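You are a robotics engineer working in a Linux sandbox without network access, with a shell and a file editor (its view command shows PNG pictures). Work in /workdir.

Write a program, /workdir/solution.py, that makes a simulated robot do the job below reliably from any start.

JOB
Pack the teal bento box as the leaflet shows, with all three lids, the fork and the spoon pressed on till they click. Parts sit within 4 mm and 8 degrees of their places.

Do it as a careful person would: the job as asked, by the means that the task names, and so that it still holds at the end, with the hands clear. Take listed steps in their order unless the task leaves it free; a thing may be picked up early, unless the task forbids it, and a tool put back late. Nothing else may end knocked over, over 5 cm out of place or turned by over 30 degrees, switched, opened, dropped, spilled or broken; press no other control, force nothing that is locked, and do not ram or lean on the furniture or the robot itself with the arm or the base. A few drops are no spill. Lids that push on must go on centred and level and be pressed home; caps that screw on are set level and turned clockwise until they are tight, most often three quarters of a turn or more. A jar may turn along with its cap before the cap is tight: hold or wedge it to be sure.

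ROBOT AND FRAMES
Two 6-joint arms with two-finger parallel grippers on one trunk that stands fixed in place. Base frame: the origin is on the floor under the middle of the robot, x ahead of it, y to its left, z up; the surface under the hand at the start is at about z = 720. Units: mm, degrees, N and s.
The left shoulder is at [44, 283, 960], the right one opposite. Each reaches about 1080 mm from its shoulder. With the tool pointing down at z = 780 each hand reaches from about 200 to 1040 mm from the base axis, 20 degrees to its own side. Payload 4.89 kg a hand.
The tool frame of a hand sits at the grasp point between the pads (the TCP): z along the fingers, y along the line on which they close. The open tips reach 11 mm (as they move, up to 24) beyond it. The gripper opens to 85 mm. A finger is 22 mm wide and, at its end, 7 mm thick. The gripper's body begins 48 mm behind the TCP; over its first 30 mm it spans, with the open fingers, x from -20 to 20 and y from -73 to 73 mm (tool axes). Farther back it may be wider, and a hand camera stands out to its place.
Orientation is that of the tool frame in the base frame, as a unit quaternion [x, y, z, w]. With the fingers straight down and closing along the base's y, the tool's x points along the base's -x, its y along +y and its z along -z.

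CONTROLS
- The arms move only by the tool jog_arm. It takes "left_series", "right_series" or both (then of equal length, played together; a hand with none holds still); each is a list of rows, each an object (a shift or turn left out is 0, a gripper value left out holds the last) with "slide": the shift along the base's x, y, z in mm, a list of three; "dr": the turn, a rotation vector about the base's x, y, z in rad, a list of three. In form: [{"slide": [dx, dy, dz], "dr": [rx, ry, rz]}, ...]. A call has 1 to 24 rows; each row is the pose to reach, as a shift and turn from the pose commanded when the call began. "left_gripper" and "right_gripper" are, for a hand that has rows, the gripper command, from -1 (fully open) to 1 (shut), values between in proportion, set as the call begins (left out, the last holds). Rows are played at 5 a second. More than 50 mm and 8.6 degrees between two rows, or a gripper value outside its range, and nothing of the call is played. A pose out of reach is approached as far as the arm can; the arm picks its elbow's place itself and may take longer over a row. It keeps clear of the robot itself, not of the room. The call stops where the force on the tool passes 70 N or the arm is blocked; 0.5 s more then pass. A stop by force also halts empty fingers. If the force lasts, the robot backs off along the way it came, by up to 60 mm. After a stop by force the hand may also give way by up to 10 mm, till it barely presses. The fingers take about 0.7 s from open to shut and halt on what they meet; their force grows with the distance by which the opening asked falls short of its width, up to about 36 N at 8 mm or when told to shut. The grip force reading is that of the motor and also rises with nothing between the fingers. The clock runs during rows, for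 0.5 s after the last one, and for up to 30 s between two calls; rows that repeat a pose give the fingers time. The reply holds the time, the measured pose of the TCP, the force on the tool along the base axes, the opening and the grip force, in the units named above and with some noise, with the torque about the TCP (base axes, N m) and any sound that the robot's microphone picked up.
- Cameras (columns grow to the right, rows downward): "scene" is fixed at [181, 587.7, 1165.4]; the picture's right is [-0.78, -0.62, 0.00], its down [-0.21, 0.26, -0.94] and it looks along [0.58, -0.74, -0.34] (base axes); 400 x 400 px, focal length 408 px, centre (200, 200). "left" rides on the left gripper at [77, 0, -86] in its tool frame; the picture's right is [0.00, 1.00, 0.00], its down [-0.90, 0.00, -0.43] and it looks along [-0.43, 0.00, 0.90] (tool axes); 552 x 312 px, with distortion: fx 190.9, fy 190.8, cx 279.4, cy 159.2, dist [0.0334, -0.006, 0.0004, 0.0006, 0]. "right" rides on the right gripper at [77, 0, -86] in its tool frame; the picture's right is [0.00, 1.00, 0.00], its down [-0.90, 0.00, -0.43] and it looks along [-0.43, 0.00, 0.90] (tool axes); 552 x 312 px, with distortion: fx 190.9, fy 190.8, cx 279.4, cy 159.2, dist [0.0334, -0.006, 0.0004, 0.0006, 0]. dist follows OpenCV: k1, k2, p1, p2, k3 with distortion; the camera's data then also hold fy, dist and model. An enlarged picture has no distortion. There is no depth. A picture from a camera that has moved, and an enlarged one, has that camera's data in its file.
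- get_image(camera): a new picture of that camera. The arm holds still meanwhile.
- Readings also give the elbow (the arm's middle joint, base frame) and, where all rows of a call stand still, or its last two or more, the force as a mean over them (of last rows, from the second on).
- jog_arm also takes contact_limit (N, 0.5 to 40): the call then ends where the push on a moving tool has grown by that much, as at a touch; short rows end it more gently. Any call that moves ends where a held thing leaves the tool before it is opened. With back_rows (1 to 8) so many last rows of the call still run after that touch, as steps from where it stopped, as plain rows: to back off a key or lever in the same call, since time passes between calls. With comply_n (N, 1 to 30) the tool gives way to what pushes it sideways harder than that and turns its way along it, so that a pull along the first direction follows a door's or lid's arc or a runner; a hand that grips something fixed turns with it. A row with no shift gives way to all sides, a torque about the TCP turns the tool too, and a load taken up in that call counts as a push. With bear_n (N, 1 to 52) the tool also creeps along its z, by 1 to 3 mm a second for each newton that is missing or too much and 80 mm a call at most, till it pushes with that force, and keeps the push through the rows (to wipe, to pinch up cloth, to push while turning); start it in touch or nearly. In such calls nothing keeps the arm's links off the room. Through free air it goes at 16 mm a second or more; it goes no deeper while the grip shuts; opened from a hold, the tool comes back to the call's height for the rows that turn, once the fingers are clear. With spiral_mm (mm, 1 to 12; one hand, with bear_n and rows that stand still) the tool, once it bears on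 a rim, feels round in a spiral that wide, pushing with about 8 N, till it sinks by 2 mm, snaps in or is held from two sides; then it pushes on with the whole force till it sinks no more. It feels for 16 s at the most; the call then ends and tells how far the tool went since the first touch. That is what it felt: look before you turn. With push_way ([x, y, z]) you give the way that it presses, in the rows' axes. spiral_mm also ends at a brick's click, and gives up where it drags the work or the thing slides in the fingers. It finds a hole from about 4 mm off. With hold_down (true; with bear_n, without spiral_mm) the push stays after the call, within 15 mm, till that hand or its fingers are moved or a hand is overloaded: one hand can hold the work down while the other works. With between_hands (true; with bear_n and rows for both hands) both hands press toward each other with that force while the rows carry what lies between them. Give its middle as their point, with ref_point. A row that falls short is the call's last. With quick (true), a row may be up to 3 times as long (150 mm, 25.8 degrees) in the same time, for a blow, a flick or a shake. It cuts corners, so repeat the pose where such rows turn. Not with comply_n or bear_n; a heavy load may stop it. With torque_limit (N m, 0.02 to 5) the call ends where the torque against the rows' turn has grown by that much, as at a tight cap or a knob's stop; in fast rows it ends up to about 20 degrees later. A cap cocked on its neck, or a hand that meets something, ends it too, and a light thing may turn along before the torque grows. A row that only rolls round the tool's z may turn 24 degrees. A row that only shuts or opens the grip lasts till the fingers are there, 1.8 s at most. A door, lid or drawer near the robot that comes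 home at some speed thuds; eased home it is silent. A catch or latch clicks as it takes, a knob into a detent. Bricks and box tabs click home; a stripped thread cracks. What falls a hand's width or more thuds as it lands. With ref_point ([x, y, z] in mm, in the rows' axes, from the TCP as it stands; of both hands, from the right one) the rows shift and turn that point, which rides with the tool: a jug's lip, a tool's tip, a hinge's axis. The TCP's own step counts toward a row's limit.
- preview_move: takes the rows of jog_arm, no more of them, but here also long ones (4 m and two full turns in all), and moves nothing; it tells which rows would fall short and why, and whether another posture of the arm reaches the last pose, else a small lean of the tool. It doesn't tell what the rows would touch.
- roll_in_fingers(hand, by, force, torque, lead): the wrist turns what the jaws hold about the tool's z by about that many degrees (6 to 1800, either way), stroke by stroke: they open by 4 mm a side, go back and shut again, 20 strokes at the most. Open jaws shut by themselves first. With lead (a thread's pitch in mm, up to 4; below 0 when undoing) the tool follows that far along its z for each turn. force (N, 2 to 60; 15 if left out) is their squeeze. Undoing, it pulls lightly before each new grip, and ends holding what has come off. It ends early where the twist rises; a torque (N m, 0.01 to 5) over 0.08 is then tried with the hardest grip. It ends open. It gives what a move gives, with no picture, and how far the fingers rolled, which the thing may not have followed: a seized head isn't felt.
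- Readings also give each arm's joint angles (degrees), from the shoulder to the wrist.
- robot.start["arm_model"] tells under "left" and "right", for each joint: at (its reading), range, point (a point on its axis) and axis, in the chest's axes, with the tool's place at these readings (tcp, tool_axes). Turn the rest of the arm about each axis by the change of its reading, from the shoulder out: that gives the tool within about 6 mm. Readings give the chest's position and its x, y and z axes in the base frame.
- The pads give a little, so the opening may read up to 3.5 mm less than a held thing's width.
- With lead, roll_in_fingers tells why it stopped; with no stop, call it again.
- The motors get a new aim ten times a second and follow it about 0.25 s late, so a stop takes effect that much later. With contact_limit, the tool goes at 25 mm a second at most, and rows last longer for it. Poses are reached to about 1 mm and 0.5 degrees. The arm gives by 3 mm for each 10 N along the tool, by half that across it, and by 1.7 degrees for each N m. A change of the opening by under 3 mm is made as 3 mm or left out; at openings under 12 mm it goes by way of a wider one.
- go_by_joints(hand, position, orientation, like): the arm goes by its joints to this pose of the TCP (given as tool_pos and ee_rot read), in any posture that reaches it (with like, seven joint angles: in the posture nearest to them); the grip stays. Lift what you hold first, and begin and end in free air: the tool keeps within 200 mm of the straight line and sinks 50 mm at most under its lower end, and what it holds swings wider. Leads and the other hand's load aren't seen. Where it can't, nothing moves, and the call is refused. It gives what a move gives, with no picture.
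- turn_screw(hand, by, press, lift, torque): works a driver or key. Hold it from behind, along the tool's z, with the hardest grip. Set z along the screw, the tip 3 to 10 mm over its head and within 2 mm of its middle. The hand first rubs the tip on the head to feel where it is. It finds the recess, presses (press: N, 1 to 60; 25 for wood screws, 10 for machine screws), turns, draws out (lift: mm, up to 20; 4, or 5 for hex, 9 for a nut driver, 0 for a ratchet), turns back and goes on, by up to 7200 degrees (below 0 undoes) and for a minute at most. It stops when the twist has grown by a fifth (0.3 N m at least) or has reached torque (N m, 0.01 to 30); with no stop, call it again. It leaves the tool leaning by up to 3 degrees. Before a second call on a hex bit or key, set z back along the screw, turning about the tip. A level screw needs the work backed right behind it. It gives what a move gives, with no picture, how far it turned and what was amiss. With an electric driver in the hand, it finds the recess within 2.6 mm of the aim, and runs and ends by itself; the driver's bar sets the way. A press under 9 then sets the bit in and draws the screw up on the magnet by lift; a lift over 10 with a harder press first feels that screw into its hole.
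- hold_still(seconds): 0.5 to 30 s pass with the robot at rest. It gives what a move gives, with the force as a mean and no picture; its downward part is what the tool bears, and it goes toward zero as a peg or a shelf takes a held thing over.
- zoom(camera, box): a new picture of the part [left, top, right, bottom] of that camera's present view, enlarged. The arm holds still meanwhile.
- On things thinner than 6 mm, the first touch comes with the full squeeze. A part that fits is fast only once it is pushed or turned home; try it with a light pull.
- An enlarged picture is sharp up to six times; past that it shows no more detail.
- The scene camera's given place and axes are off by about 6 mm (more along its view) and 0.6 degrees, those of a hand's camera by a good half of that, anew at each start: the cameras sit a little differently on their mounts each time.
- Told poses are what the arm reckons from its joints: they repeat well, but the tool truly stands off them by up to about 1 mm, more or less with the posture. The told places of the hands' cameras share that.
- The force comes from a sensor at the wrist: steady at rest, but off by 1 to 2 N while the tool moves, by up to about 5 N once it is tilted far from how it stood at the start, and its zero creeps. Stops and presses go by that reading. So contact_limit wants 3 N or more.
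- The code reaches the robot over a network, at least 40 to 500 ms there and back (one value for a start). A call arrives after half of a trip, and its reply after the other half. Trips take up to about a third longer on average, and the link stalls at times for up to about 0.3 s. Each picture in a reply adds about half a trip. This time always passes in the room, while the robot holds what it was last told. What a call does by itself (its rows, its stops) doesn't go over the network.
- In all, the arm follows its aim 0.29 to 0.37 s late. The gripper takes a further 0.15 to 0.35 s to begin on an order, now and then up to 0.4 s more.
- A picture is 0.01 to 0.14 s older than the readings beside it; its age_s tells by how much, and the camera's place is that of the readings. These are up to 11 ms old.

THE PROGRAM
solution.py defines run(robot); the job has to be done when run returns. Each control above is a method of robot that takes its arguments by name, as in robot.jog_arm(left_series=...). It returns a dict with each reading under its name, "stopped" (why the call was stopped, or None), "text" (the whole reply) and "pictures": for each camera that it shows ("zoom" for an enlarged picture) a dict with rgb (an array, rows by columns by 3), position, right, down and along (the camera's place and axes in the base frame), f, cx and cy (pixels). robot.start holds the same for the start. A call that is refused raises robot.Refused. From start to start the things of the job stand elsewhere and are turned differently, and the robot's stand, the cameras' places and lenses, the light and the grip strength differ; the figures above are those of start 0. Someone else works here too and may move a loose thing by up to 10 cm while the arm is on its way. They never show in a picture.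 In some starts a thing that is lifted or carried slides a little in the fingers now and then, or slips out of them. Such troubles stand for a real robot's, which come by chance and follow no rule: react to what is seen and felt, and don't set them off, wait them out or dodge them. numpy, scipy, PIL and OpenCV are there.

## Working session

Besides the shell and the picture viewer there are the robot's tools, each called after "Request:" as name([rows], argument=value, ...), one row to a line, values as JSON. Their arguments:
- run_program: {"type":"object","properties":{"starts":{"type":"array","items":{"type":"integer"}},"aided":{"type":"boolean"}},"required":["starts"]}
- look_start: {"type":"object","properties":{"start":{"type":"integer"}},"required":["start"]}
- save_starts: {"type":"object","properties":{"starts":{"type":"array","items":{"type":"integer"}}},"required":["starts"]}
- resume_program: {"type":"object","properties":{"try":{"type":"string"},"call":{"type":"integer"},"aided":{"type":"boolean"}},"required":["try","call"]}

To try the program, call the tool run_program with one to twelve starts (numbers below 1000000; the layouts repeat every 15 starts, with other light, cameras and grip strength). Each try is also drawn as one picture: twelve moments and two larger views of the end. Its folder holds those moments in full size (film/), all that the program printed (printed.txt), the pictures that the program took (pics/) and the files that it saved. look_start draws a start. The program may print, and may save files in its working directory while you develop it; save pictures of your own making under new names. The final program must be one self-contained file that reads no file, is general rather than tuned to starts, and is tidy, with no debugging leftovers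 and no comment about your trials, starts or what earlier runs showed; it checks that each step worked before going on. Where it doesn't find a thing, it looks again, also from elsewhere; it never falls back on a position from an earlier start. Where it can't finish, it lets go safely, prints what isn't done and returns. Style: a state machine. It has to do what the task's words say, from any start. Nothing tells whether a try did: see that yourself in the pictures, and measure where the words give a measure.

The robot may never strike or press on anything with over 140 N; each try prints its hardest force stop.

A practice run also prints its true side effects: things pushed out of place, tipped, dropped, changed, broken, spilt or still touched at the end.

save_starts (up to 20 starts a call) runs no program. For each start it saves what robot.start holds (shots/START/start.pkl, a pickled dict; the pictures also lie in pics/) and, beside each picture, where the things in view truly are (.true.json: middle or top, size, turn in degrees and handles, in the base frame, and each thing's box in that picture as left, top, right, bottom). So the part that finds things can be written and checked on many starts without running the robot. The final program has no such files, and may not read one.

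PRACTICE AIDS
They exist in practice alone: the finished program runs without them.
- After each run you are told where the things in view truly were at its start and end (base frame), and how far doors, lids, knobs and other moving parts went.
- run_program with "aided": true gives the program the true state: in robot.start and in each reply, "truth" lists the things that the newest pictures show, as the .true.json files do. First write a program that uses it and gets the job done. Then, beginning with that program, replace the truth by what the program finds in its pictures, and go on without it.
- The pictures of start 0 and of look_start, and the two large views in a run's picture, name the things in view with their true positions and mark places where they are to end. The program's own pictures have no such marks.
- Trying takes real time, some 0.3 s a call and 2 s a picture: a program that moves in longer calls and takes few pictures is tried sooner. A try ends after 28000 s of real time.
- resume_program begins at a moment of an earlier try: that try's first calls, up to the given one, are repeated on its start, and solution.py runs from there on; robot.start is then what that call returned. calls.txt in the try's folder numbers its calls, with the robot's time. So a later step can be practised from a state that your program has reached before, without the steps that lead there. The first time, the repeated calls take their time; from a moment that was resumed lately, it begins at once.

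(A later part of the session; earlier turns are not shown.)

```bash
cd /workdir; cat src/h_task.py
```

```text
# ---------------------------------------------------------------------------------------------
# The job
# ---------------------------------------------------------------------------------------------

@dataclass(eq=False)
class Step:
    """One part's place, given in the frame of the box or of the part of the `base` step.

    The part meets its seat `entry` mm above its place, and the jaws let go of it `short` mm above
    it. If it is then too high or has yet to click, the shut fingers press on its `spot` with `force`.
    """
    name: str
    kind: Kind
    offset: np.ndarray
    entry: float
    base: "Step" = None
    short: float = 0.0
    spot: tuple = None
    force: float = 15.0
    clicks: bool = False
    thing: Thing = None
    clicked: bool = False
    tries: int = 0


def leaflet_steps():
    """The steps in the leaflet's order. The back of the box is +x, and its left is +y."""
    def seated(name, kind, x, y):
        return Step(name, kind, shift(x * SEAT_X, y * SEAT_Y, FLOOR), 5)

    dividers = [Step(name + " divider", DIVIDER, shift(0, y * SLOT_Y, FLOOR), 36, spot=(0, 0, 36))
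                for name, y in (("right", -1), ("left", 1))]
    pots = [seated("pepper pot", PEPPER_POT, 1, -1), seated("tofu pot", TOFU_POT, -1, -1)]
    lids = [Step(one.name + "'s lid", POT_LID, shift(z=22), 6.5, one, 0, (0, 0, 9.5), 35, True) for one in pots]
    cups = [seated("carrot cup", CARROT_CUP, 1, 0), seated("broccoli cup", BROCCOLI_CUP, -1, 0)]
    wraps = [seated("back wrap", WRAP, 1, 1), seated("front wrap", WRAP, -1, 1)]
    picks = [Step(one.name + "'s pick", PICK, shift(z=4.2), 21, one, 8, (0, 0, 35), 5) for one in wraps]
    lid = Step("big lid", BIG_LID, shift(z=42.7) @ turn("z", 90), 5.5, None, 0, (0, 0, 35), 38, True)
    ice = Step("ice pack", ICE_PACK, shift(0, -TRAY_Y, 11), 6, lid)
    cutlery = [Step(kind.name, kind, shift(-1, y, 15), 10, lid, 0, (14, 0, 9.2), 35, True)
               for kind, y in ((FORK, FORK_Y), (SPOON, SPOON_Y))]
    return dividers + pots + lids + cups + wraps + picks + [lid, ice] + cutlery


SEARCH_ORDER = (BIG_LID, ICE_PACK, POT_LID, SPOON, CARROT_CUP, BROCCOLI_CUP, FORK, PEPPER_POT, TOFU_POT, DIVIDER,
                WRAP, PICK)
SURVEY_TARGETS = ((70, 110), (50, 340), (-160, 340), (-160, 110))
SURVEY_EYES = ((0, 0, 390), (-120, 60, 330), (40, -110, 330), (-60, -40, 460))
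# Where a part that does not enter its seat is tried next.
RETRY_SHIFTS = ((0, 0), (0, 0), (0, 1.2), (0, -1.2), (1.3, 0.5), (-1.3, -0.5), (-0.5, 2.2), (0.5, -2.2))
MOST_TRIES, MOST_SETBACKS, MOST_TROUBLES = 20, 9, 60


class Packer:
    """The state machine. Each state is a method that returns the next state, or None at the end.

    choose, sight, grasp, carry, set_down, release, check, judge and press put one part in its place.
    survey, examine, make_room, hand_over, put_aside and recover deal with parts that have gone astray.
    inspect looks over the box before it is shut, at the end and whenever something has been `upset`.
    """

    def __init__(self, robot):
        self.robot = robot
        self.hands = {side: Hand(robot, name) for side, name in ((1, "left"), (-1, "right"))}
        self.hand = self.hands[-1]
        self.steps, self.things = leaflet_steps(), []
        self.blanks = {kind: [] for kind in SEARCH_ORDER}
        self.box = self.step = self.thing = self.move = self.examined = None
        self.surveys = self.troubles = self.setbacks = self.misses = self.presses = 0
        self.inspected = self.upset = False

    def run(self):
        state = self.seek_box
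        while state is not None and self.troubles < MOST_TROUBLES + 5:
            try:
                state = state()
            except (Blocked, self.robot.Refused, ValueError, cv2.error) as trouble:
                print("Trouble:", trouble)
                self.troubles += 1
                state = self.recover
            for hand in self.hands.values():
                if hand.heard_click and self.step:
                    self.step.clicked = True
                hand.heard_click = False
        undone = [step.name for step in self.steps if step.thing is None]
        print("Not done: " + ", ".join(undone) if undone else "The box is packed.")

    # What the states share

    def terrain(self, *without):
        return Terrain(self.hand.board, self.box, [thing for thing in self.things if thing not in without])

    def others_than(self, thing):
        return [other for other in self.things if other is not thing and not other.vague]

    def next_step(self):
        return next((step for step in self.steps if step.thing is None), None)

    def home_of(self, step):
        return (step.base.thing.pose if step.base else self.box) @ step.offset

    def levels(self):
        """The heights that loose things rest on: the table, the board and the cutlery rests."""
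        return [self.hand.board[2, 3] + level for level in (TABLE_Z - BOARD_Z, 0, 8)]

    def over_box(self, thing):
        return bool(np.all(np.abs(apply(inverse(self.box), thing.middle)[:2]) < (85, 120)))

    def box_stands_at(self, pose):
        """Takes the box to stand at the pose, and what is packed to have gone along with it."""
        change, self.box = pose @ inverse(self.box), pose
        for thing in self.things:
            if thing.packed:
                thing.pose = change @ thing.pose
        return change

    def errors_of(self, thing, step):
        """How far the thing is beside and above the step's place, and how far it is turned from it."""
        home = self.home_of(step)
        off = apply(inverse(home), thing.middle) - thing.kind.middle
        turned = min(np.linalg.norm(turn_between(pose, thing.pose)) for pose in alike(thing.kind, [home]))
        return math.hypot(*off[:2]), off[2], lean(thing.pose) if thing.kind.turns is ROUND else math.degrees(turned)

    def unpack(self, thing):
        """Counts the thing, and what sits on it, as loose again and in need of a new look."""
        for step in self.steps:
            if step.thing and (step.thing is thing or step.base and step.base.thing is None):
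                step.thing.packed, step.thing.vague, step.thing = False, True, None

    def park(self, hand):
        home = shift(430, 450 * hand.side, 1030) @ DOWN
        if distance(hand.pose, home) > 20:
            hand.travel(home, self.terrain())

    def reckon_for(self, hand):
        """Makes that hand the working one, and tells all poses as its joints would."""
        change, self.hand = hand.board @ inverse(self.hand.board), hand
        self.box = change @ self.box
        for thing in self.things:
            thing.pose = change @ thing.pose
        for move in filter(None, (self.move, self.move and self.move.onward)):
            move.place = change @ move.place

    def use(self, side):
        """Goes on with that side's hand, the other being out of its way."""
        self.park(self.hands[-side])
        self.reckon_for(self.hands[side])

    def look_over(self, tool, points, terrain, opening=None, sides=(1, 0)):
        """Pictures of the points from over the tool pose (0) and from a little to its side (1)."""
        hand, views = self.hand, []
        inward = np.sign(tool[:3, 1] @ (SHOULDER * (1, hand.side, 1) - tool[:3, 3]))
        away = (50 * inward * tool[:3, 1] - 25 * tool[:3, 0]) * (1, 1, 0) + 20 * UP
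        for share in sides:
            over = hand.above(shift(*(share * away)) @ tool, terrain, opening or hand.width)
            hand.travel(over if hand.held else hand.drawn_back(over, points), terrain, opening)
            views.append(hand.look_at(np.vstack([points, apply(hand.pose, hand.load)])))
        return views

    def look_around(self, spot, radius):
        """Pictures from four sides of all within the radius of the spot, by an empty hand."""
        self.use(-self.hand.side if self.hand.held else 1 if spot[1] > -40 else -1)
        terrain, views = self.terrain(), []
        for x, y in ((-1, -1), (-1, 1), (1, 1), (1, -1)):
            self.hand.peer(spot + (165 + radius / 2) * np.array([0.3 * x, 0.3 * y, 1]), spot, terrain)
            views.append(self.hand.look_at(spot + np.vstack([circle(radius, -15), circle(radius, 15)])))
        return views

    def begin(self, thing, move):
        """Takes a planned move in hand."""
        self.thing, self.move, thing.vague = thing, move, False
        self.setbacks = self.misses = self.presses = 0
        self.use(move.side)
        return self.grasp if thing is self.examined else self.sight

    # Getting to know the table

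    def seek_box(self):
        for hand in self.hands.values():
            hand.slide(shift(430, 450 * hand.side, 1030) @ DOWN, 40, opening=FULLY_OPEN)
        for x, y in product((640, 520, 740), (-80, 150, -300)):
            self.hand.slide(self.hand.within_reach(shift(x, y, 1080) @ DOWN, 20), 40)
            box = find_box(self.hand.picture(60, 60, 500, 309))
            if box is not None:
                self.box = self.hands[1].board = self.hands[-1].board = box
                return self.calibrate_cameras
        print("The teal box is not in sight.")
        return None

    def calibrate_cameras(self):
        for side in (-1, 1):
            self.use(side)
            hand, terrain, views = self.hand, self.terrain(), []
            for (x, y, z), roll, opening in (((-90, 0, 290), 0, 85), ((0, 90, 300), -80, 70), ((-60, 30, 420), 0, 55),
                                             ((-40, -60, 290), 80, 40), ((30, 20, 330), 155, 25)):
                hand.peer(self.box[:3, 3] + (x, y * side, z), self.box[:3, 3] + 40 * UP, terrain, roll * side, opening)
                views.append(hand.picture(130, 80, 430, 250))
            mount, found = calibrate(views, self.box)
            if found.match < 0.6:
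                raise Blocked("the box's outline does not fit the pictures")
            hand.mount, hand.board, self.box = mount, found.pose, found.pose
        return self.survey

    def survey(self):
        """Looks over the whole table for the loose parts, each time from other places."""
        views = []
        for side in (self.hand.side, -self.hand.side):
            self.use(side)
            hand, terrain = self.hand, self.terrain()
            for x, y in SURVEY_TARGETS:
                target = apply(hand.board, (x, y * side, 0))
                hand.peer(target + np.multiply(SURVEY_EYES[self.surveys % len(SURVEY_EYES)], (1, side, 1)), target, terrain)
                views.append(hand.picture(135, 78, 425, 242))
        self.box_stands_at(follow_box(self.box, views))
        table = TableMap(views, self.hand.board, self.box, [thing for thing in self.things if thing.packed])
        needed = [step.kind for step in self.steps]
        for kind in SEARCH_ORDER:
            if table.count(kind) < needed.count(kind):
                table.find(kind, needed.count(kind) - table.count(kind))
        for kind in SEARCH_ORDER:
            if table.count(kind) < needed.count(kind) and not table.guess(kind, self.blanks[kind]):
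                self.blanks[kind].clear()
        for thing in table.things if self.surveys else ():
            same = [old for old in self.things if old.kind is thing.kind and np.linalg.norm(old.middle - thing.middle) < 7]
            thing.pose, thing.vague = (same[0].pose, same[0].vague) if same else (thing.pose, True)
        self.things, self.surveys = table.things, self.surveys + 1
        return self.choose

    def examine(self):
        """Finds out how a part lies that has been moved or has fallen."""
        thing = self.thing
        views = self.look_around(thing.middle, thing.kind.radius + 35)
        others = self.others_than(thing)
        views = [without_lookalikes(view, thing.kind, others) for view in views]
        homes = [self.home_of(self.step)] if thing.kind is self.step.kind else []
        hints = [home for home in homes if np.linalg.norm(apply(home, thing.kind.middle) - thing.middle) < 25]
        found = search_pose(thing.kind, thing.middle, views, Terrain(self.hand.board, self.box, others), self.levels(), hints)
        if found is None:
            self.blanks[thing.kind].append(thing.middle)
            self.things.remove(thing)
            return self.survey
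        thing.pose, thing.vague, self.examined, self.presses = found.pose, False, thing, 0
        return self.judge

    def inspect(self):
        """Makes sure that the box and what has been packed are still in their places."""
        views = self.look_around(self.box[:3, 3] + 35 * UP, 135)
        self.box_stands_at(follow_box(self.box, views))
        for step in self.steps:
            if step.thing and not still_there(step.thing, views, self.terrain(step.thing)):
                self.unpack(step.thing)
        self.inspected, self.upset = True, False
        return self.judge if self.step and self.step is self.next_step() and self.thing is self.examined else self.choose

    def realign(self):
        """Has the free hand see whether a part that did not enter its seat has pushed the box."""
        views = self.look_around(self.box[:3, 3] + 35 * UP, 135)
        self.move.place = self.box_stands_at(follow_box(self.box, views)) @ self.move.place
        self.use(self.move.side)
        return self.carry

    # Packing one part

    def choose(self):
        """Takes the next step in hand, and picks the part, the hand and the grasp for it."""
        step = self.step = self.next_step()
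        if step is None:
            return self.finish if self.inspected else self.inspect
        if step.tries >= MOST_TRIES or self.troubles >= MOST_TROUBLES:
            return self.finish
        loose = [thing for thing in self.things if not thing.packed]
        wanted = [thing for thing in loose if self.over_box(thing)] or [thing for thing in loose if thing.kind is step.kind]
        self.thing = max(wanted, key=lambda thing: (thing.vague, thing.kind is step.kind), default=None)
        if wanted and not self.thing.vague and (self.upset or (step.kind is BIG_LID and not self.inspected)):
            return self.inspect
        step.tries += 1
        if not wanted or self.thing.vague:
            return self.examine if wanted else self.survey
        place = self.home_of(step) @ shift(z=step.short)
        plans = [(thing, plan_move(thing.kind, thing.pose, place, self.terrain(thing)))
                 for thing in wanted if thing.kind is step.kind]
        if not any(move for _, move in plans):
            plans = [(thing, plan_aside(thing.kind, thing.pose, self.terrain(thing))) for thing in wanted]
        plans = [plan for plan in plans if plan[1]]
        return self.begin(*min(plans, key=lambda plan: plan[1].cost)) if plans else self.make_room

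    def sight(self):
        """Measures the part from close by."""
        thing, move = self.thing, self.move
        views = self.look_over(thing.pose @ move.grasp, apply(thing.pose, 1.2 * thing.kind.shell), self.terrain(),
                               jaw_opening(move.width + 36))
        terrain = self.terrain(thing)
        found = measure(thing.kind, thing.pose, views, terrain, self.levels())
        if not believable(thing.kind, found, views, terrain):
            self.things.remove(thing)
            return self.survey
        before, thing.pose = thing.pose @ move.grasp, found.pose
        cost, room = rate_poses(move.side, np.array([before, thing.pose @ move.grasp]), move.width + TAKING_GAP, terrain)
        move.room, self.examined = room[1], thing
        return self.grasp if cost[1] < cost[0] + 6 else self.choose

    def grasp(self):
        hand, thing, move = self.hand, self.thing, self.move
        tool, opening = thing.pose @ move.grasp, jaw_opening(move.width + TAKING_GAP + move.room)
        self.examined, self.inspected, self.step.clicked = None, False, False
        hand.travel(hand.above(tool, self.terrain(), opening), self.terrain(), opening)
        if hand.feel_to(tool) > 3:
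            raise Blocked("the fingers met something on their way down")
        if not hand.take(thing, move):
            raise Blocked("the fingers did not close on the " + thing.kind.name)
        if self.over_box(thing):
            hand.rise(70)
        return self.carry

    def carry(self):
        """Brings the part over its place, and measures both it and what it goes onto."""
        hand, thing, move, held = self.hand, self.thing, self.move, self.hand.held
        terrain = self.terrain(thing)
        for side in (0, 1):
            view, = self.look_over(move.place @ inverse(held.pose), apply(move.place, 1.3 * thing.kind.shell), terrain, sides=(side,))
            found = measure_held(thing.kind, held.pose, move.width, view, self.others_than(thing))
            if found.match > (0.5 if side else 0.7):
                held.pose = found.pose
                break
        if move.onward:
            return self.hand_over
        if self.step.base and not move.staged:
            for solid in thing.kind.solids:
                view.hide(apply(view.tool @ held.pose, solid), 2.0)
            base = self.step.base.thing
            found = fit(base.kind.outline, base.pose, [view], (1, 1, 0, 0, 0, 0.3), 2.4, self.terrain(thing, base))
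            if found.match > 0.6 and found.shown > 0.2:
                move.place, base.pose = found.pose @ inverse(base.pose) @ move.place, found.pose
        as_held = [replace(move, cost=0, grasp=inverse(held.pose))]
        setting = plan_setting(as_held, [move.place], terrain) or plan_setting(as_held, alike(thing.kind, [move.place]), terrain)
        slip = move.grasp @ held.pose
        if setting is None and (np.linalg.norm(apply(slip, thing.kind.middle) - thing.kind.middle) > 3 or lean(slip) > 4):
            self.setbacks += 3
            raise Blocked("the " + thing.kind.name + " has slid too far in the fingers")
        self.move = setting or move
        return self.set_down

    def set_down(self):
        """Lowers the part into its seat."""
        hand, step, kind, staged = self.hand, self.step, self.thing.kind, self.move.staged
        terrain = self.terrain(self.thing)
        tool = shift(*RETRY_SHIFTS[self.misses % len(RETRY_SHIFTS)]) @ self.move.place @ inverse(hand.held.pose)
        hand.travel(hand.above(tool, terrain, hand.width), terrain)
        if kind is DIVIDER and not staged:
            tool = self.thread_in(tool)
        elif hand.feel_to(shift(z=3 if staged else 3 + step.entry - step.short) @ tool) > (8 if staged else 3):
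            raise Blocked("the " + kind.name + " met something on its way down")
        gently = staged or kind.give or kind is PICK
        high = hand.push_down(tool, 5 if gently else 8, not gently)
        if high > 0.75 * (step.entry - step.short) and not (staged or hand.heard_click):
            self.misses += 1
            raise Blocked("the " + kind.name + " did not enter its seat")
        return self.release

    def thread_in(self, tool):
        """A divider is nearly as long as the box is wide: it passes the rim askew and is then turned square."""
        hand, held, free, length = self.hand, self.hand.held.pose, self.hand.force, self.move.place[:3, 0]
        square = shift(z=RIM - FLOOR - 4) @ tool
        askew = max((square @ held @ turn("z", about) @ inverse(held) for about in (22, -22)),
                    key=lambda pose: min(spare_reach(hand.side, pose), ROLL_LIMIT - abs(roll_of(hand.side, pose))))
        hand.slide(shift(z=9) @ askew)
        if hand.feel_to(askew) > 3:
            raise Blocked("the divider met something on its way down")
        hand.play(rows_between(askew, square, 9) + [square])
        push = (hand.force - free) @ length
        return shift(*(0.7 * np.sign(push) * (abs(push) > 1.5) * length)) @ shift(*(hand.pose - square)[:2, 3]) @ tool

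    def release(self):
        hand, thing = self.hand, self.thing
        thing.pose = hand.pose @ hand.held.pose
        room = rate_poses(hand.side, hand.pose[None], self.move.width + LEAVING_GAP, self.terrain(thing))[1][0]
        hand.let_go(jaw_opening(self.move.width + LEAVING_GAP + max(room, 0)))
        hand.rise(HOVER)
        return self.check

    def check(self):
        """Measures the part where it was let go."""
        hand, thing = self.hand, self.thing
        views = self.look_over(shift(z=-HOVER) @ hand.pose, apply(thing.pose, 1.2 * thing.kind.shell), self.terrain(),
                               jaw_opening(thing.kind.rests[0].holds[0].width + 36), (0, 1))
        levels = self.levels() if self.move and self.move.staged else [self.home_of(self.step)[2, 3]]
        found = measure(thing.kind, thing.pose, views, self.terrain(thing), levels)
        if not believable(thing.kind, found, views, self.terrain(thing)):
            thing.vague = True
            return self.examine
        thing.pose, self.examined = found.pose, thing
        return self.judge

    def judge(self):
        """Decides from the part's measured pose whether it is home, is to be pressed or is to be taken up again."""
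        thing, step = self.thing, self.step
        if thing.kind is not step.kind or not self.over_box(thing):
            return self.choose
        aside, high, turned = self.errors_of(thing, step)
        if step.clicks and step.clicked:
            home = aside < 8 and high < 6 and turned < 10
        else:
            home = math.hypot(aside, high) < 3.2 and high < 2.5 and turned < 5
            home &= not step.clicks or (self.presses == 2 and step.tries > 2)
        if home:
            step.thing, thing.packed = thing, True
            self.upset |= aside > 1.5 and not (step.base or self.inspected)
        elif step.spot and self.presses < 2 and aside < 3 and high < step.entry + 2 and turned < 10:
            return self.press
        else:
            self.upset = not self.inspected
        return self.choose

    def press(self):
        """Presses the part home with the shut fingers."""
        thing, step = self.thing, self.step
        depth = max(self.errors_of(thing, step)[1], 0)
        for side in (self.hand.side, -self.hand.side):
            self.use(side)
            tool = plan_press(apply(thing.pose, step.spot) - depth * UP, side, self.terrain(thing))
            if tool is not None:
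                hand, self.presses, self.inspected = self.hand, self.presses + 1, False
                self.move = self.examined = None
                hand.travel(hand.above(shift(z=depth) @ tool, self.terrain(), 0), self.terrain(), 0)
                hand.feel_to(shift(z=depth + 3) @ tool)
                thing.pose = shift(z=np.clip(hand.push_down(tool, step.force), 0, depth) - depth) @ thing.pose
                hand.rise(HOVER)
                return self.check
        return self.choose

    # Putting things right

    def hand_over(self):
        """The other hand takes the part over, coming in along its own fingers."""
        giver, taker, thing, move = self.hand, self.hands[-self.hand.side], self.thing, self.move
        terrain, opening = self.terrain(thing), jaw_opening(move.onward.width + PASSING_GAP)
        giver.travel(move.place @ inverse(giver.held.pose), terrain)
        thing.pose = giver.pose @ giver.held.pose
        self.reckon_for(taker)
        try:
            tool = thing.pose @ move.onward.grasp
            taker.travel(tool @ shift(z=-100), terrain, opening)
            taker.slide(tool @ shift(z=-30))
            taken = taker.feel_to(tool) < 3 and taker.take(thing, move.onward)
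        finally:
            if taker.held:
                self.move, idle, opening = move.onward, giver, jaw_opening(move.width + PASSING_GAP)
            else:
                self.reckon_for(giver)
                idle = taker
            idle.let_go(opening)
            idle.slide(idle.pose @ shift(z=-100))
            self.park(idle)
        if not taken:
            raise Blocked("the other hand did not get hold of the " + thing.kind.name)
        return self.carry

    def make_room(self):
        """Moves the nearest neighbour of a part that the fingers cannot get at."""
        points = apply(self.thing.pose, self.thing.kind.skin)
        fast = [step.base.thing for step in self.steps if step.base and step.thing]
        fast += [step.thing for step in self.steps if step.clicks or step.kind is DIVIDER]
        gaps = {other: cdist(points, apply(other.pose, other.kind.skin)).min() for other in self.things
                if other is not self.thing and other not in fast}
        for other in sorted((other for other in gaps if gaps[other] < 45), key=gaps.get):
            move = plan_aside(other.kind, other.pose, self.terrain(other))
            if move:
                self.unpack(other)
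                return self.begin(other, move)
        self.things.remove(self.thing)
        return self.survey

    def put_aside(self):
        """Brings the held part to a free spot, so that it can be taken anew."""
        hand, kind, terrain = self.hand, self.thing.kind, self.terrain(self.thing)
        as_held = [replace(self.move, cost=0, grasp=inverse(hand.held.pose), staged=True, onward=None)]
        for pose in [rest.pose for rest in kind.rests] + [hand.pose @ hand.held.pose]:
            spots = staging_places(kind, pose, terrain)
            move = spots and plan_setting(as_held, alike(kind, spots), terrain)
            if move:
                self.move = move
                return self.carry
        hand.feel_to(shift(z=-120) @ hand.pose)
        return self.release

    def still_held(self):
        """Whether the hand has its part. A soft one is pinched too lightly to be felt for sure, so it is looked for."""
        hand, held = self.hand, self.hand.held
        if held is None or hand.grips(held.kind, self.move.width):
            return held is not None
        if not held.kind.give:
            return False
        view = hand.look_at(apply(hand.pose, hand.load))
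        return measure_held(held.kind, held.pose, self.move.width, view, self.others_than(self.thing)).match > 0.55

    def recover(self):
        """Draws the hand back. What it still holds is tried again; else the table is surveyed anew."""
        if not all(hand.mount.any() for hand in self.hands.values()):
            return self.seek_box if self.troubles < 8 else None
        self.upset = True
        if self.hands[-self.hand.side].held:
            self.hand.rise(HOVER)
            self.use(-self.hand.side)
        hand = self.hand
        hand.play([hand.pose] * 2)
        self.setbacks += 1
        if hand.held and self.setbacks > MOST_SETBACKS + 4:
            hand.feel_to(shift(z=-120) @ hand.pose)
            return self.release
        hand.rise(HOVER / 2 if hand.held else HOVER)
        if self.still_held():
            hopeful = self.misses < len(RETRY_SHIFTS) and self.setbacks < MOST_SETBACKS and self.troubles < MOST_TROUBLES
            return self.put_aside if not hopeful else self.realign if self.misses and not self.move.staged else self.carry
        if hand.held:
            hand.let_go(jaw_opening(self.move.width + TAKING_GAP + 4))
        if self.thing in self.things and not self.thing.packed:
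            self.things.remove(self.thing)
        return self.survey if self.troubles < MOST_TROUBLES else self.finish

    def finish(self):
        for hand in self.hands.values():
            self.park(hand)
        return None


def run(robot):
    Packer(robot).run()
```

```bash
cd /workdir; cat src/a_head.py src/b_robot.py src/c_vision.py
```

```text
"""Packs the teal bento box as its leaflet shows.

The program is a state machine (class Packer). Parts are found by colour and measured by fitting
their outlines in the hand cameras' pictures. Lengths are in mm, angles in degrees.
"""
import math
import re
from copy import copy
from dataclasses import dataclass, replace
from functools import cache
from itertools import islice, product

import cv2
import numpy as np
from scipy.spatial import ConvexHull
from scipy.spatial.distance import cdist
from scipy.spatial.transform import Rotation

# ---------------------------------------------------------------------------------------------
# Poses: 4 x 4 matrices
# ---------------------------------------------------------------------------------------------

UP = np.array([0.0, 0.0, 1.0])


def unit(vectors):
    return vectors / (np.linalg.norm(vectors, axis=-1, keepdims=True) + 1e-12)


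def pose_of(position=(0, 0, 0), rotation=np.eye(3)):
    pose = np.eye(4)
    pose[:3, :3], pose[:3, 3] = rotation, position
    return pose


def shift(x=0.0, y=0.0, z=0.0):
    return pose_of((x, y, z))


def spin(vector):
    """The rotation matrix of a rotation vector in radians."""
    return cv2.Rodrigues(np.array(vector, float))[0]


def turn(axis, degrees):
    return pose_of(rotation=spin(np.eye(3)["xyz".index(axis)] * math.radians(degrees)))


def inverse(pose):
    return pose_of(-pose[:3, :3].T @ pose[:3, 3], pose[:3, :3].T)


def apply(pose, points):
    return np.asarray(points, float) @ pose[:3, :3].T + pose[:3, 3]


def nudged(pose, step):
    """The pose shifted by step[:3] and turned about its own origin by step[3:] (radians)."""
    return pose_of(pose[:3, 3] + step[:3], spin(step[3:6]) @ pose[:3, :3])


def turn_between(start, end):
    return Rotation.from_matrix(end[:3, :3] @ start[:3, :3].T).as_rotvec()


def rows_between(start, end, count):
    step = np.concatenate([end[:3, 3] - start[:3, 3], turn_between(start, end)])
    return [nudged(start, step * number / count) for number in range(1, count + 1)]


def angle_between(a, b):
    return math.degrees(math.acos(np.clip(unit(a) @ unit(b), -1, 1)))


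def distance(a, b):
    return float(np.linalg.norm(a[:3, 3] - b[:3, 3]))


def heading(pose):
    return math.degrees(math.atan2(pose[1, 0], pose[0, 0]))


def lean(pose):
    return angle_between(pose[:3, 2], UP)


def tilt_of(tools):
    """How far tool poses point off straight down."""
    return np.degrees(np.arccos(np.clip(-tools[..., 2, 2], -1, 1)))


def frame_along(position, axis):
    """A pose whose z lies along the axis, reached from upright by the shortest turn."""
    return pose_of(position, spin(unit(np.cross(UP, axis)) * math.radians(angle_between(UP, axis))))


def circle(radius, z, count=48):
    angles = np.linspace(0, 2 * math.pi, count, endpoint=False)
    return np.column_stack([radius * np.cos(angles), radius * np.sin(angles), np.full(count, float(z))])


def turned_body(*profile):
    return np.vstack([circle(radius, z) for radius, z in profile])


def block(xs, ys, zs):
    return np.array([(x, y, z) for x in xs for y in ys for z in zs], float)


def shell(xs, ys, zs, step):
    """Points all over the surface of a block."""
    ticks = [np.linspace(low, high, math.ceil(abs(high - low) / step) + 1) for low, high in (xs, ys, zs)]
    faces = [block(xs, *ticks[1:]), block(ticks[0], ys, ticks[2]), block(*ticks[:2], zs)]
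    return np.unique(np.vstack(faces), axis=0)


def rectangle(xs, ys, z):
    return block(xs, ys, (z,))[[0, 1, 3, 2]]


def skin(bodies, count):
    """About so many points, strewn evenly over the surfaces of convex bodies."""
    corners = np.vstack([body[ConvexHull(body).simplices] for body in bodies])
    areas = np.linalg.norm(np.cross(corners[:, 1] - corners[:, 0], corners[:, 2] - corners[:, 0]), axis=1)
    faces = np.searchsorted(np.cumsum(areas), (np.arange(count) + 0.5) / count * areas.sum())
    return np.einsum("ij,ijk->ik", np.random.default_rng(0).dirichlet((0.5, 0.5, 0.5), count), corners[faces])


def rounded_block(xs, ys, zs, radius):
    """Points on the surface of a block with rounded edges."""
    ways = block((-1, 0, 1), (-1, 0, 1), (-1, 0, 1))
    ways = unit(ways[ways.any(axis=1)])
    core = block(*[(low + radius, high - radius) for low, high in (xs, ys, zs)])
    return (core[:, None] + radius * ways).reshape(-1, 3)


# ---------------------------------------------------------------------------------------------
# The robot's build
# ---------------------------------------------------------------------------------------------

SHOULDER = np.array([60.0, 420.0, 960.0])
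ARM_LENGTH, WRIST_OFFSET, WRIST_LINK, TOOL_LENGTH = 817.0, 134.0, 100.0, 241.7
ROLL_LIMIT = 166.0
FULLY_OPEN = 85.0
DOWN = turn("y", 180)
CAMERA = shift(77, 0, -86) @ turn("z", 90) @ turn("x", -25.5)


def wrist_of(side, positions, axes):
    """The wrist's middle, its link's direction, its sideways direction and the reach to spare."""
    shoulder = SHOULDER * (1, side, 1)
    wrist = positions - TOOL_LENGTH * axes
    x, y, _ = np.moveaxis(wrist - shoulder, -1, 0)
    swing = np.arctan2(y, x) + side * np.arcsin(np.minimum(WRIST_OFFSET / np.hypot(x, y), 1))
    across = side * np.stack([-np.sin(swing), np.cos(swing), 0 * swing], axis=-1)
    link = side * unit(np.cross(axes, across))
    span = np.linalg.norm(wrist - WRIST_LINK * link + WRIST_OFFSET * across - shoulder, axis=-1)
    return wrist, link, across, ARM_LENGTH - span


def spare_reach(side, poses):
    return wrist_of(side, poses[..., :3, 3], poses[..., :3, 2])[3]


def roll_of(side, poses):
    """The angle of the last joint."""
    link = wrist_of(side, poses[..., :3, 3], poses[..., :3, 2])[1]
    back = -poses[..., :3, 0]
    return np.degrees(np.arctan2(np.sum(back * np.cross(link, poses[..., :3, 2]), -1), np.sum(back * link, -1)))


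def with_roll(side, position, axis, roll):
    link = wrist_of(side, position, axis)[1]
    x = -link * math.cos(math.radians(roll)) - np.cross(link, axis) * math.sin(math.radians(roll))
    return pose_of(position, np.column_stack([x, np.cross(axis, x), axis]))


def straight_path(side, start, end, step=40.0):
    """Rows along a straight line; the last joint turns the way that its range allows."""
    rolls = roll_of(side, start), roll_of(side, end)
    length = distance(start, end)
    angle = angle_between(start[:3, 2], end[:3, 2]) + abs(rolls[1] - rolls[0]) + length / 8
    count = max(1, math.ceil(length / step), math.ceil(angle / 8))
    rows = []
    for share in np.arange(1, count + 1) / count:
        mixed = start + share * (end - start)
        rows.append(with_roll(side, mixed[:3, 3], unit(mixed[:3, 2]), rolls[0] + share * (rolls[1] - rolls[0])))
    return rows


def jaw_opening(width):
    """The nearest opening that the jaws set exactly."""
    return min(max(width, 14.0), FULLY_OPEN)


def tip_of(width):
    """How far the fingertips reach beyond the TCP at this opening."""
    return 23.8 - 53.5 * (1 - math.sqrt(1 - ((width / 2 - 5) / 57.15) ** 2))


def pad_face(width):
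    """The outline (x, z) of a pad, as it is seen."""
    arc = np.linspace(0, math.pi / 2, 5)
    corner = np.column_stack([6.4 + 4.6 * np.cos(arc), tip_of(width) - 4.6 + 4.6 * np.sin(arc)])
    half = np.vstack([[11, tip_of(width) - 37.5], corner])
    return np.vstack([half, half[::-1] * (-1, 1)])


def finger_bodies(width):
    """The two pads, then their backings, then the knuckles."""
    tip, inner = tip_of(width), width / 2 + 0.2
    pad = np.array([(x, y, z) for x, z in pad_face(width) for y in (inner, inner + 6.7)])
    backing = block((-7.5, 7.5), (inner + 6.7, inner + 13), (tip - 45, tip - 6.5))
    knuckle = block((-19, 19), (inner, inner + 32), (tip - 65, tip - 40))
    return [body * (1, side, 1) for body in (pad, backing, knuckle) for side in (1, -1)]


@cache
def gripper_balls(width):
    """Balls (x, y, z, radius) that make up the gripper and its camera, in the tool frame."""
    tip, inner = tip_of(width), width / 2 + 0.2
    layers = (inner, inner + 3.3, inner + 6.7)
    pad = np.vstack([block((-11, 11), layers, np.linspace(tip - 37, tip, 10)), block(np.linspace(-8, 8, 6), layers, (tip,))])
    backing = np.vstack([block((-7.5, 7.5), (inner + 13,), np.arange(tip - 42, tip - 7, 4)),
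                         block(np.linspace(-7.5, 7.5, 6), (inner + 10, inner + 13), (tip - 6.5,))])
    knuckle = np.vstack([block(np.linspace(-14, 14, 5), (inner + 7.5,), (tip - 44.5, tip - 54)),
                         block((-8, 0, 8), (inner + 17,), (tip - 48,)), block((-9, 0, 9), (inner + 26.5,), (tip - 50, tip - 59))])
    groups = [(np.vstack([pad, backing]) * (1, side, 1), 0) for side in (1, -1)]
    groups += [(knuckle * (1, side, 1), 5.6) for side in (1, -1)]
    linkage = shell((-11, 11), (-52 - width / 8.5, 52 + width / 8.5), (-72, -58), 16)
    groups += [(linkage, 11), (shell((-49, -40), (-16, 16), (-117, -95), 16), 11),
               (shell((70, 90), (-14, 14), (-112, -95), 15), 12), (block((0,), (0,), range(-220, -120, 19)), 44)]
    return np.vstack([np.insert(points, 3, radius, axis=1) for points, radius in groups])


def robot_balls(side, poses, width):
    """The balls of the gripper and the wrist in the base frame, for each of many tool poses."""
    balls = np.repeat(gripper_balls(round(width, 1))[None], len(poses), axis=0)
    balls[..., :3] = balls[..., :3] @ np.swapaxes(poses[:, :3, :3], 1, 2) + poses[:, None, :3, 3]
    wrist, link, across, _ = wrist_of(side, poses[:, :3, 3], poses[:, :3, 2])
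    joints = [wrist + 20 * link] + [wrist - WRIST_LINK * link + out * across for out in (0, 70, 140)]
    return np.concatenate([balls, np.insert(np.stack(joints, axis=1), 3, 58, axis=2)], axis=1)

# ---------------------------------------------------------------------------------------------
# Pictures
# ---------------------------------------------------------------------------------------------

# Hue from and to, least and greatest saturation.
COLOURS = {
    "teal": (172, 199, 0.30, 1.1), "blue": (203, 228, 0.32, 1.1), "purple": (240, 285, 0.20, 1.1),
    "pink": (322, 349, 0.22, 1.1), "red": (348, 371, 0.30, 1.1), "pepper": (9, 20, 0.33, 1.1),
    "orange": (19, 33, 0.50, 1.1), "yellow": (34, 58, 0.55, 1.1), "tofu": (50, 72, 0.12, 0.42),
    "lime": (71, 95, 0.22, 1.1), "green": (95, 140, 0.28, 1.1), "warm": (-5, 125, 0.17, 1.1),
}
DARK = ("dark",)


def ramp(value, middle, width):
    return np.clip((value - middle) / width + 0.5, 0, 1)


class View:
    """One picture of a hand's camera, taken with the tool at `position`.

    `mount` corrects the camera: a shift and a turn in its own axes, and its focal length.
    """

    def __init__(self, picture, position, mount, white=np.ones(3)):
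        axes = np.column_stack([picture["right"], picture["down"], picture["along"]])
        self.tool = pose_of(position, Rotation.from_matrix(axes).as_matrix() @ CAMERA[:3, :3].T)
        self.told_focal = float(picture["f"])
        self.centre = np.array([picture["cx"], picture["cy"]]) - 0.5
        self.rgb = (np.asarray(picture["rgb"]) / (255.0 * white)).astype(np.float32)
        self.smooth = cv2.GaussianBlur(self.rgb, (0, 0), 0.8)
        self.hsv = cv2.cvtColor(self.smooth, cv2.COLOR_RGB2HSV)
        self.masks = {}
        self.clear = np.ones(self.rgb.shape[:2], np.float32)
        self.set_mount(mount)

    def set_mount(self, mount):
        self.pose = self.tool @ CAMERA @ nudged(np.eye(4), mount)
        self.eye = self.pose[:3, 3]
        self.focal = self.told_focal * (1 + mount[6])

    def depth(self, points):
        return (points - self.eye) @ self.pose[:3, 2]

    def project(self, points):
        local = (points - self.eye) @ self.pose[:3, :3]
        return local[..., :2] / np.maximum(local[..., 2:], 5.0) * self.focal + self.centre

    def on_level(self, pixels, z):
        flat = (np.atleast_2d(pixels) - self.centre) / self.focal
        rays = np.column_stack([flat, np.ones(len(flat))]) @ self.pose[:3, :3].T
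        return self.eye + rays * (z - self.eye[2]) / np.minimum(rays[:, 2:], -1e-3)

    def cover(self, points):
        """The mask of the pixels that a convex body covers."""
        mask = np.zeros(self.rgb.shape[:2], np.uint8)
        cv2.fillConvexPoly(mask, cv2.convexHull(np.round(self.project(points)).astype(np.int32)), 1)
        return mask > 0

    def hide(self, points, margin=0.0):
        """Marks what a convex body hides, and `margin` mm around it."""
        spread = block(*[(-margin, margin)] * 3)
        self.clear[self.cover((points[:, None] + spread).reshape(-1, 3))] = 0

    def mask(self, *colours):
        """How much, from 0 to 1, each pixel is of one of the colours."""
        hue, saturation, value = np.moveaxis(self.hsv, 2, 0)
        if colours == DARK:
            return np.maximum(ramp(-saturation, -0.33, 0.15) * ramp(-value, -0.52, 0.1), ramp(-value, -0.13, 0.04))
        if colours not in self.masks:
            shares = []
            for low, high, least, most in (COLOURS[colour] for colour in colours):
                off = np.abs((hue - (low + high) / 2 + 180) % 360 - 180)
                shares.append(ramp(-off, (low - high) / 2, 3) * ramp(saturation, least, least / 2)
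                              * ramp(-saturation, -most, 0.1))
            self.masks[colours] = np.minimum(sum(shares), 1) * ramp(value, 0.1, 0.06)
        return self.masks[colours]

    @staticmethod
    def sample(image, pixels):
        grid = pixels.astype(np.float32).reshape(len(pixels), -1, 2)
        values = cv2.remap(image, grid[..., 0], grid[..., 1], cv2.INTER_LINEAR)
        return values.reshape(pixels.shape[:-1] + image.shape[2:])


def white_of(rgb):
    """The colour cast of a picture, from its bright and nearly grey pixels."""
    pixels = np.asarray(rgb, float).reshape(-1, 3)
    high, low = pixels.max(axis=1), pixels.min(axis=1)
    grey = pixels[(high - low < 0.28 * high) & (high > 100) & (high < 250)]
    return np.median(grey / grey.mean(axis=1, keepdims=True), axis=0) if len(grey) > 500 else np.ones(3)


# ---------------------------------------------------------------------------------------------
# Fitting outlines
# ---------------------------------------------------------------------------------------------

@dataclass
class Outline:
    """How a thing looks: convex bodies that stand out by colour, and loops drawn on its top.

    The `vague` bodies belong to it too, but have no edges to go by. `shade` is how much a change
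    of brightness counts as an edge of a body, beside a change of colour.
    """
    colours: tuple
    bodies: list
    loops: tuple = ()
    vague: tuple = ()
    shade: float = 0.1


def walk(points, pixels, step):
    """Evenly spaced points along a closed convex loop, and their outward normals in the picture."""
    closed = np.vstack([pixels, pixels[:1]])
    edges = np.diff(closed, axis=0)
    lengths = np.linalg.norm(edges, axis=1) + 1e-9
    ends = np.concatenate([[0], np.cumsum(lengths)])
    along = np.linspace(0, ends[-1], int(np.clip(ends[-1] / step, 8, 300)), endpoint=False)
    index = np.searchsorted(ends, along, side="right") - 1
    share = ((along - ends[index]) / lengths[index])[:, None]
    spots = points[index] * (1 - share) + points[(index + 1) % len(points)] * share
    normals = edges[index][:, ::-1] * (1, -1) / lengths[index, None]
    outward = np.sign(np.sum(normals * (pixels[index] - pixels.mean(axis=0)), axis=1))
    return spots, normals * outward[:, None]


def outline_points(outline, pose, view, with_loops=True):
    """The outline's points in the thing's own frame, their normals, and which are silhouette."""
    hulls = []
    for body in [*outline.bodies, *outline.vague]:
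        pixels = view.project(apply(pose, body)).astype(np.float32)
        order = cv2.convexHull(pixels, returnPoints=False)[:, 0]
        hulls.append((body[order], pixels[order]))
    found = []
    for number, (points, pixels) in enumerate(hulls[:len(outline.bodies)]):
        spots, normals = walk(points, pixels, 4.0)
        free = np.ones(len(spots), bool)
        for _, other in hulls[:number] + hulls[number + 1:]:
            free &= np.array([cv2.pointPolygonTest(other, tuple(pixel), True) < -2
                              for pixel in view.project(apply(pose, spots))], bool)
        free[0] |= not free.any()
        found.append((spots[free], normals[free], np.ones(free.sum(), bool)))
    for loop in outline.loops if with_loops else ():
        spots, normals = walk(loop, view.project(apply(pose, loop)), 4.0)
        found.append((spots, normals, np.zeros(len(spots), bool)))
    return [np.concatenate(column) for column in zip(*found)]


def find_edges(outline, pose, view, reach, terrain=None):
    """Seeks the true edge up to `reach` mm beside each outline point that is in plain view."""
    spots, normals, silhouette = outline_points(outline, pose, view, reach < 2.5)
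    world = apply(pose, spots)
    pixels, scale = view.project(world), view.focal / np.maximum(view.depth(world), 5.0)
    span = float(np.clip(reach * np.median(scale), 2.0, 60.0))
    offsets = np.arange(-math.ceil(span) - 3, math.ceil(span) + 3.1, 0.5)
    lines = pixels[:, None] + offsets[:, None] * normals[:, None]
    clear = view.sample(view.clear, lines) > 0.99
    inside = view.sample(view.mask(*outline.colours), lines)
    colour = view.sample(view.smooth, lines)
    colour -= np.where(silhouette, 1 - outline.shade, 0.3)[:, None, None] * colour.mean(axis=2, keepdims=True)
    slope = np.linalg.norm(colour[:, 7:-5] - colour[:, 5:-7], axis=2)
    gate = inside[:, :-12] * (1 - inside[:, 12:] * silhouette[:, None]) * clear[:, :-12] * clear[:, 12:]
    offsets = offsets[6:-6]
    score = np.minimum(slope, 0.02 + 0.2 * slope) * gate * (1 - 0.5 * (offsets / (span + 1)) ** 2)
    best = np.argmax(score, axis=1)
    rows = np.arange(len(best))
    near = np.abs(offsets - offsets[best, None]) <= 1.5
    peak = np.maximum(slope - 0.6 * (slope * near).max(axis=1, keepdims=True), 0) * near + 1e-9 * near
    offset = (peak * offsets).sum(axis=1) / peak.sum(axis=1)
    seen = clear[:, len(clear[0]) // 2 - 6] & clear[:, len(clear[0]) // 2 + 6]
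    if outline.colours != DARK:
        seen &= view.sample(view.hsv, pixels - 3 * normals)[:, 2] > 0.11
    if terrain is not None:
        seen &= terrain.shows(world, view.eye)
    good = seen & (score[rows, best] > 0.006)
    return {"spots": spots[good], "normals": normals[good], "scale": scale[good], "seen": int(seen.sum()),
            "pixels": (pixels + offset[:, None] * normals)[good], "all": len(spots)}


def edge_errors(edges, pose, view):
    """How far, in mm, the outline lies outside the edges that were found."""
    gaps = view.project(apply(pose, edges["spots"])) - edges["pixels"]
    return np.sum(gaps * edges["normals"], axis=1) / edges["scale"]


def solve(errors, start, spread, tolerance, prior=None):
    """Robust least squares; `spread` tells how far each value is expected to lie from the prior."""
    values = np.array(start, float)
    prior = np.zeros(len(values)) if prior is None else prior
    for _ in range(3):
        now = errors(values)
        slopes = np.column_stack([(errors(values + 1e-4 * way) - now) / 1e-4 for way in np.eye(len(values))])
        weights = 1 / (1 + (now / tolerance) ** 2) ** 2
        normal = slopes.T @ (slopes * weights[:, None]) + np.diag(1 / spread ** 2)
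        values -= np.linalg.solve(normal, slopes.T @ (weights * now) + (values - prior) / spread ** 2)
    return values


@dataclass
class Fit:
    """A fitted pose, the share of its visible outline that lies on edges, and the share that is visible."""
    pose: np.ndarray
    match: float
    shown: float


def fit(outline, pose, views, spread, reach, terrain=None, axes=np.eye(3)):
    """Moves the outline onto the edges in the views, from up to `reach` mm off.

    `spread` is how far it is expected to move along and about the `axes`, in mm and degrees.
    """
    def moved(step):
        return nudged(pose, np.concatenate([axes @ step[:3], axes @ step[3:]]))

    def errors(step):
        return np.concatenate([edge_errors(edges, moved(step), view) for edges, view in zip(found, views)])

    spread = np.concatenate([spread[:3], np.radians(spread[3:])]) + 1e-6
    values = np.zeros(6)
    for span in [reach, *np.geomspace(reach, 1.2, 2 + round(math.log2(reach)))]:
        found = [find_edges(outline, moved(values), view, span, terrain) for view in views]
        values = solve(errors, values, spread, span / 2)
    tolerance = np.maximum(0.6, 1 / np.concatenate([edges["scale"] for edges in found]))
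    seen, count = (sum(edges[key] for edges in found) for key in ("seen", "all"))
    return Fit(moved(values), np.sum(np.abs(errors(values)) < tolerance) / max(seen, 20), seen / count)
```

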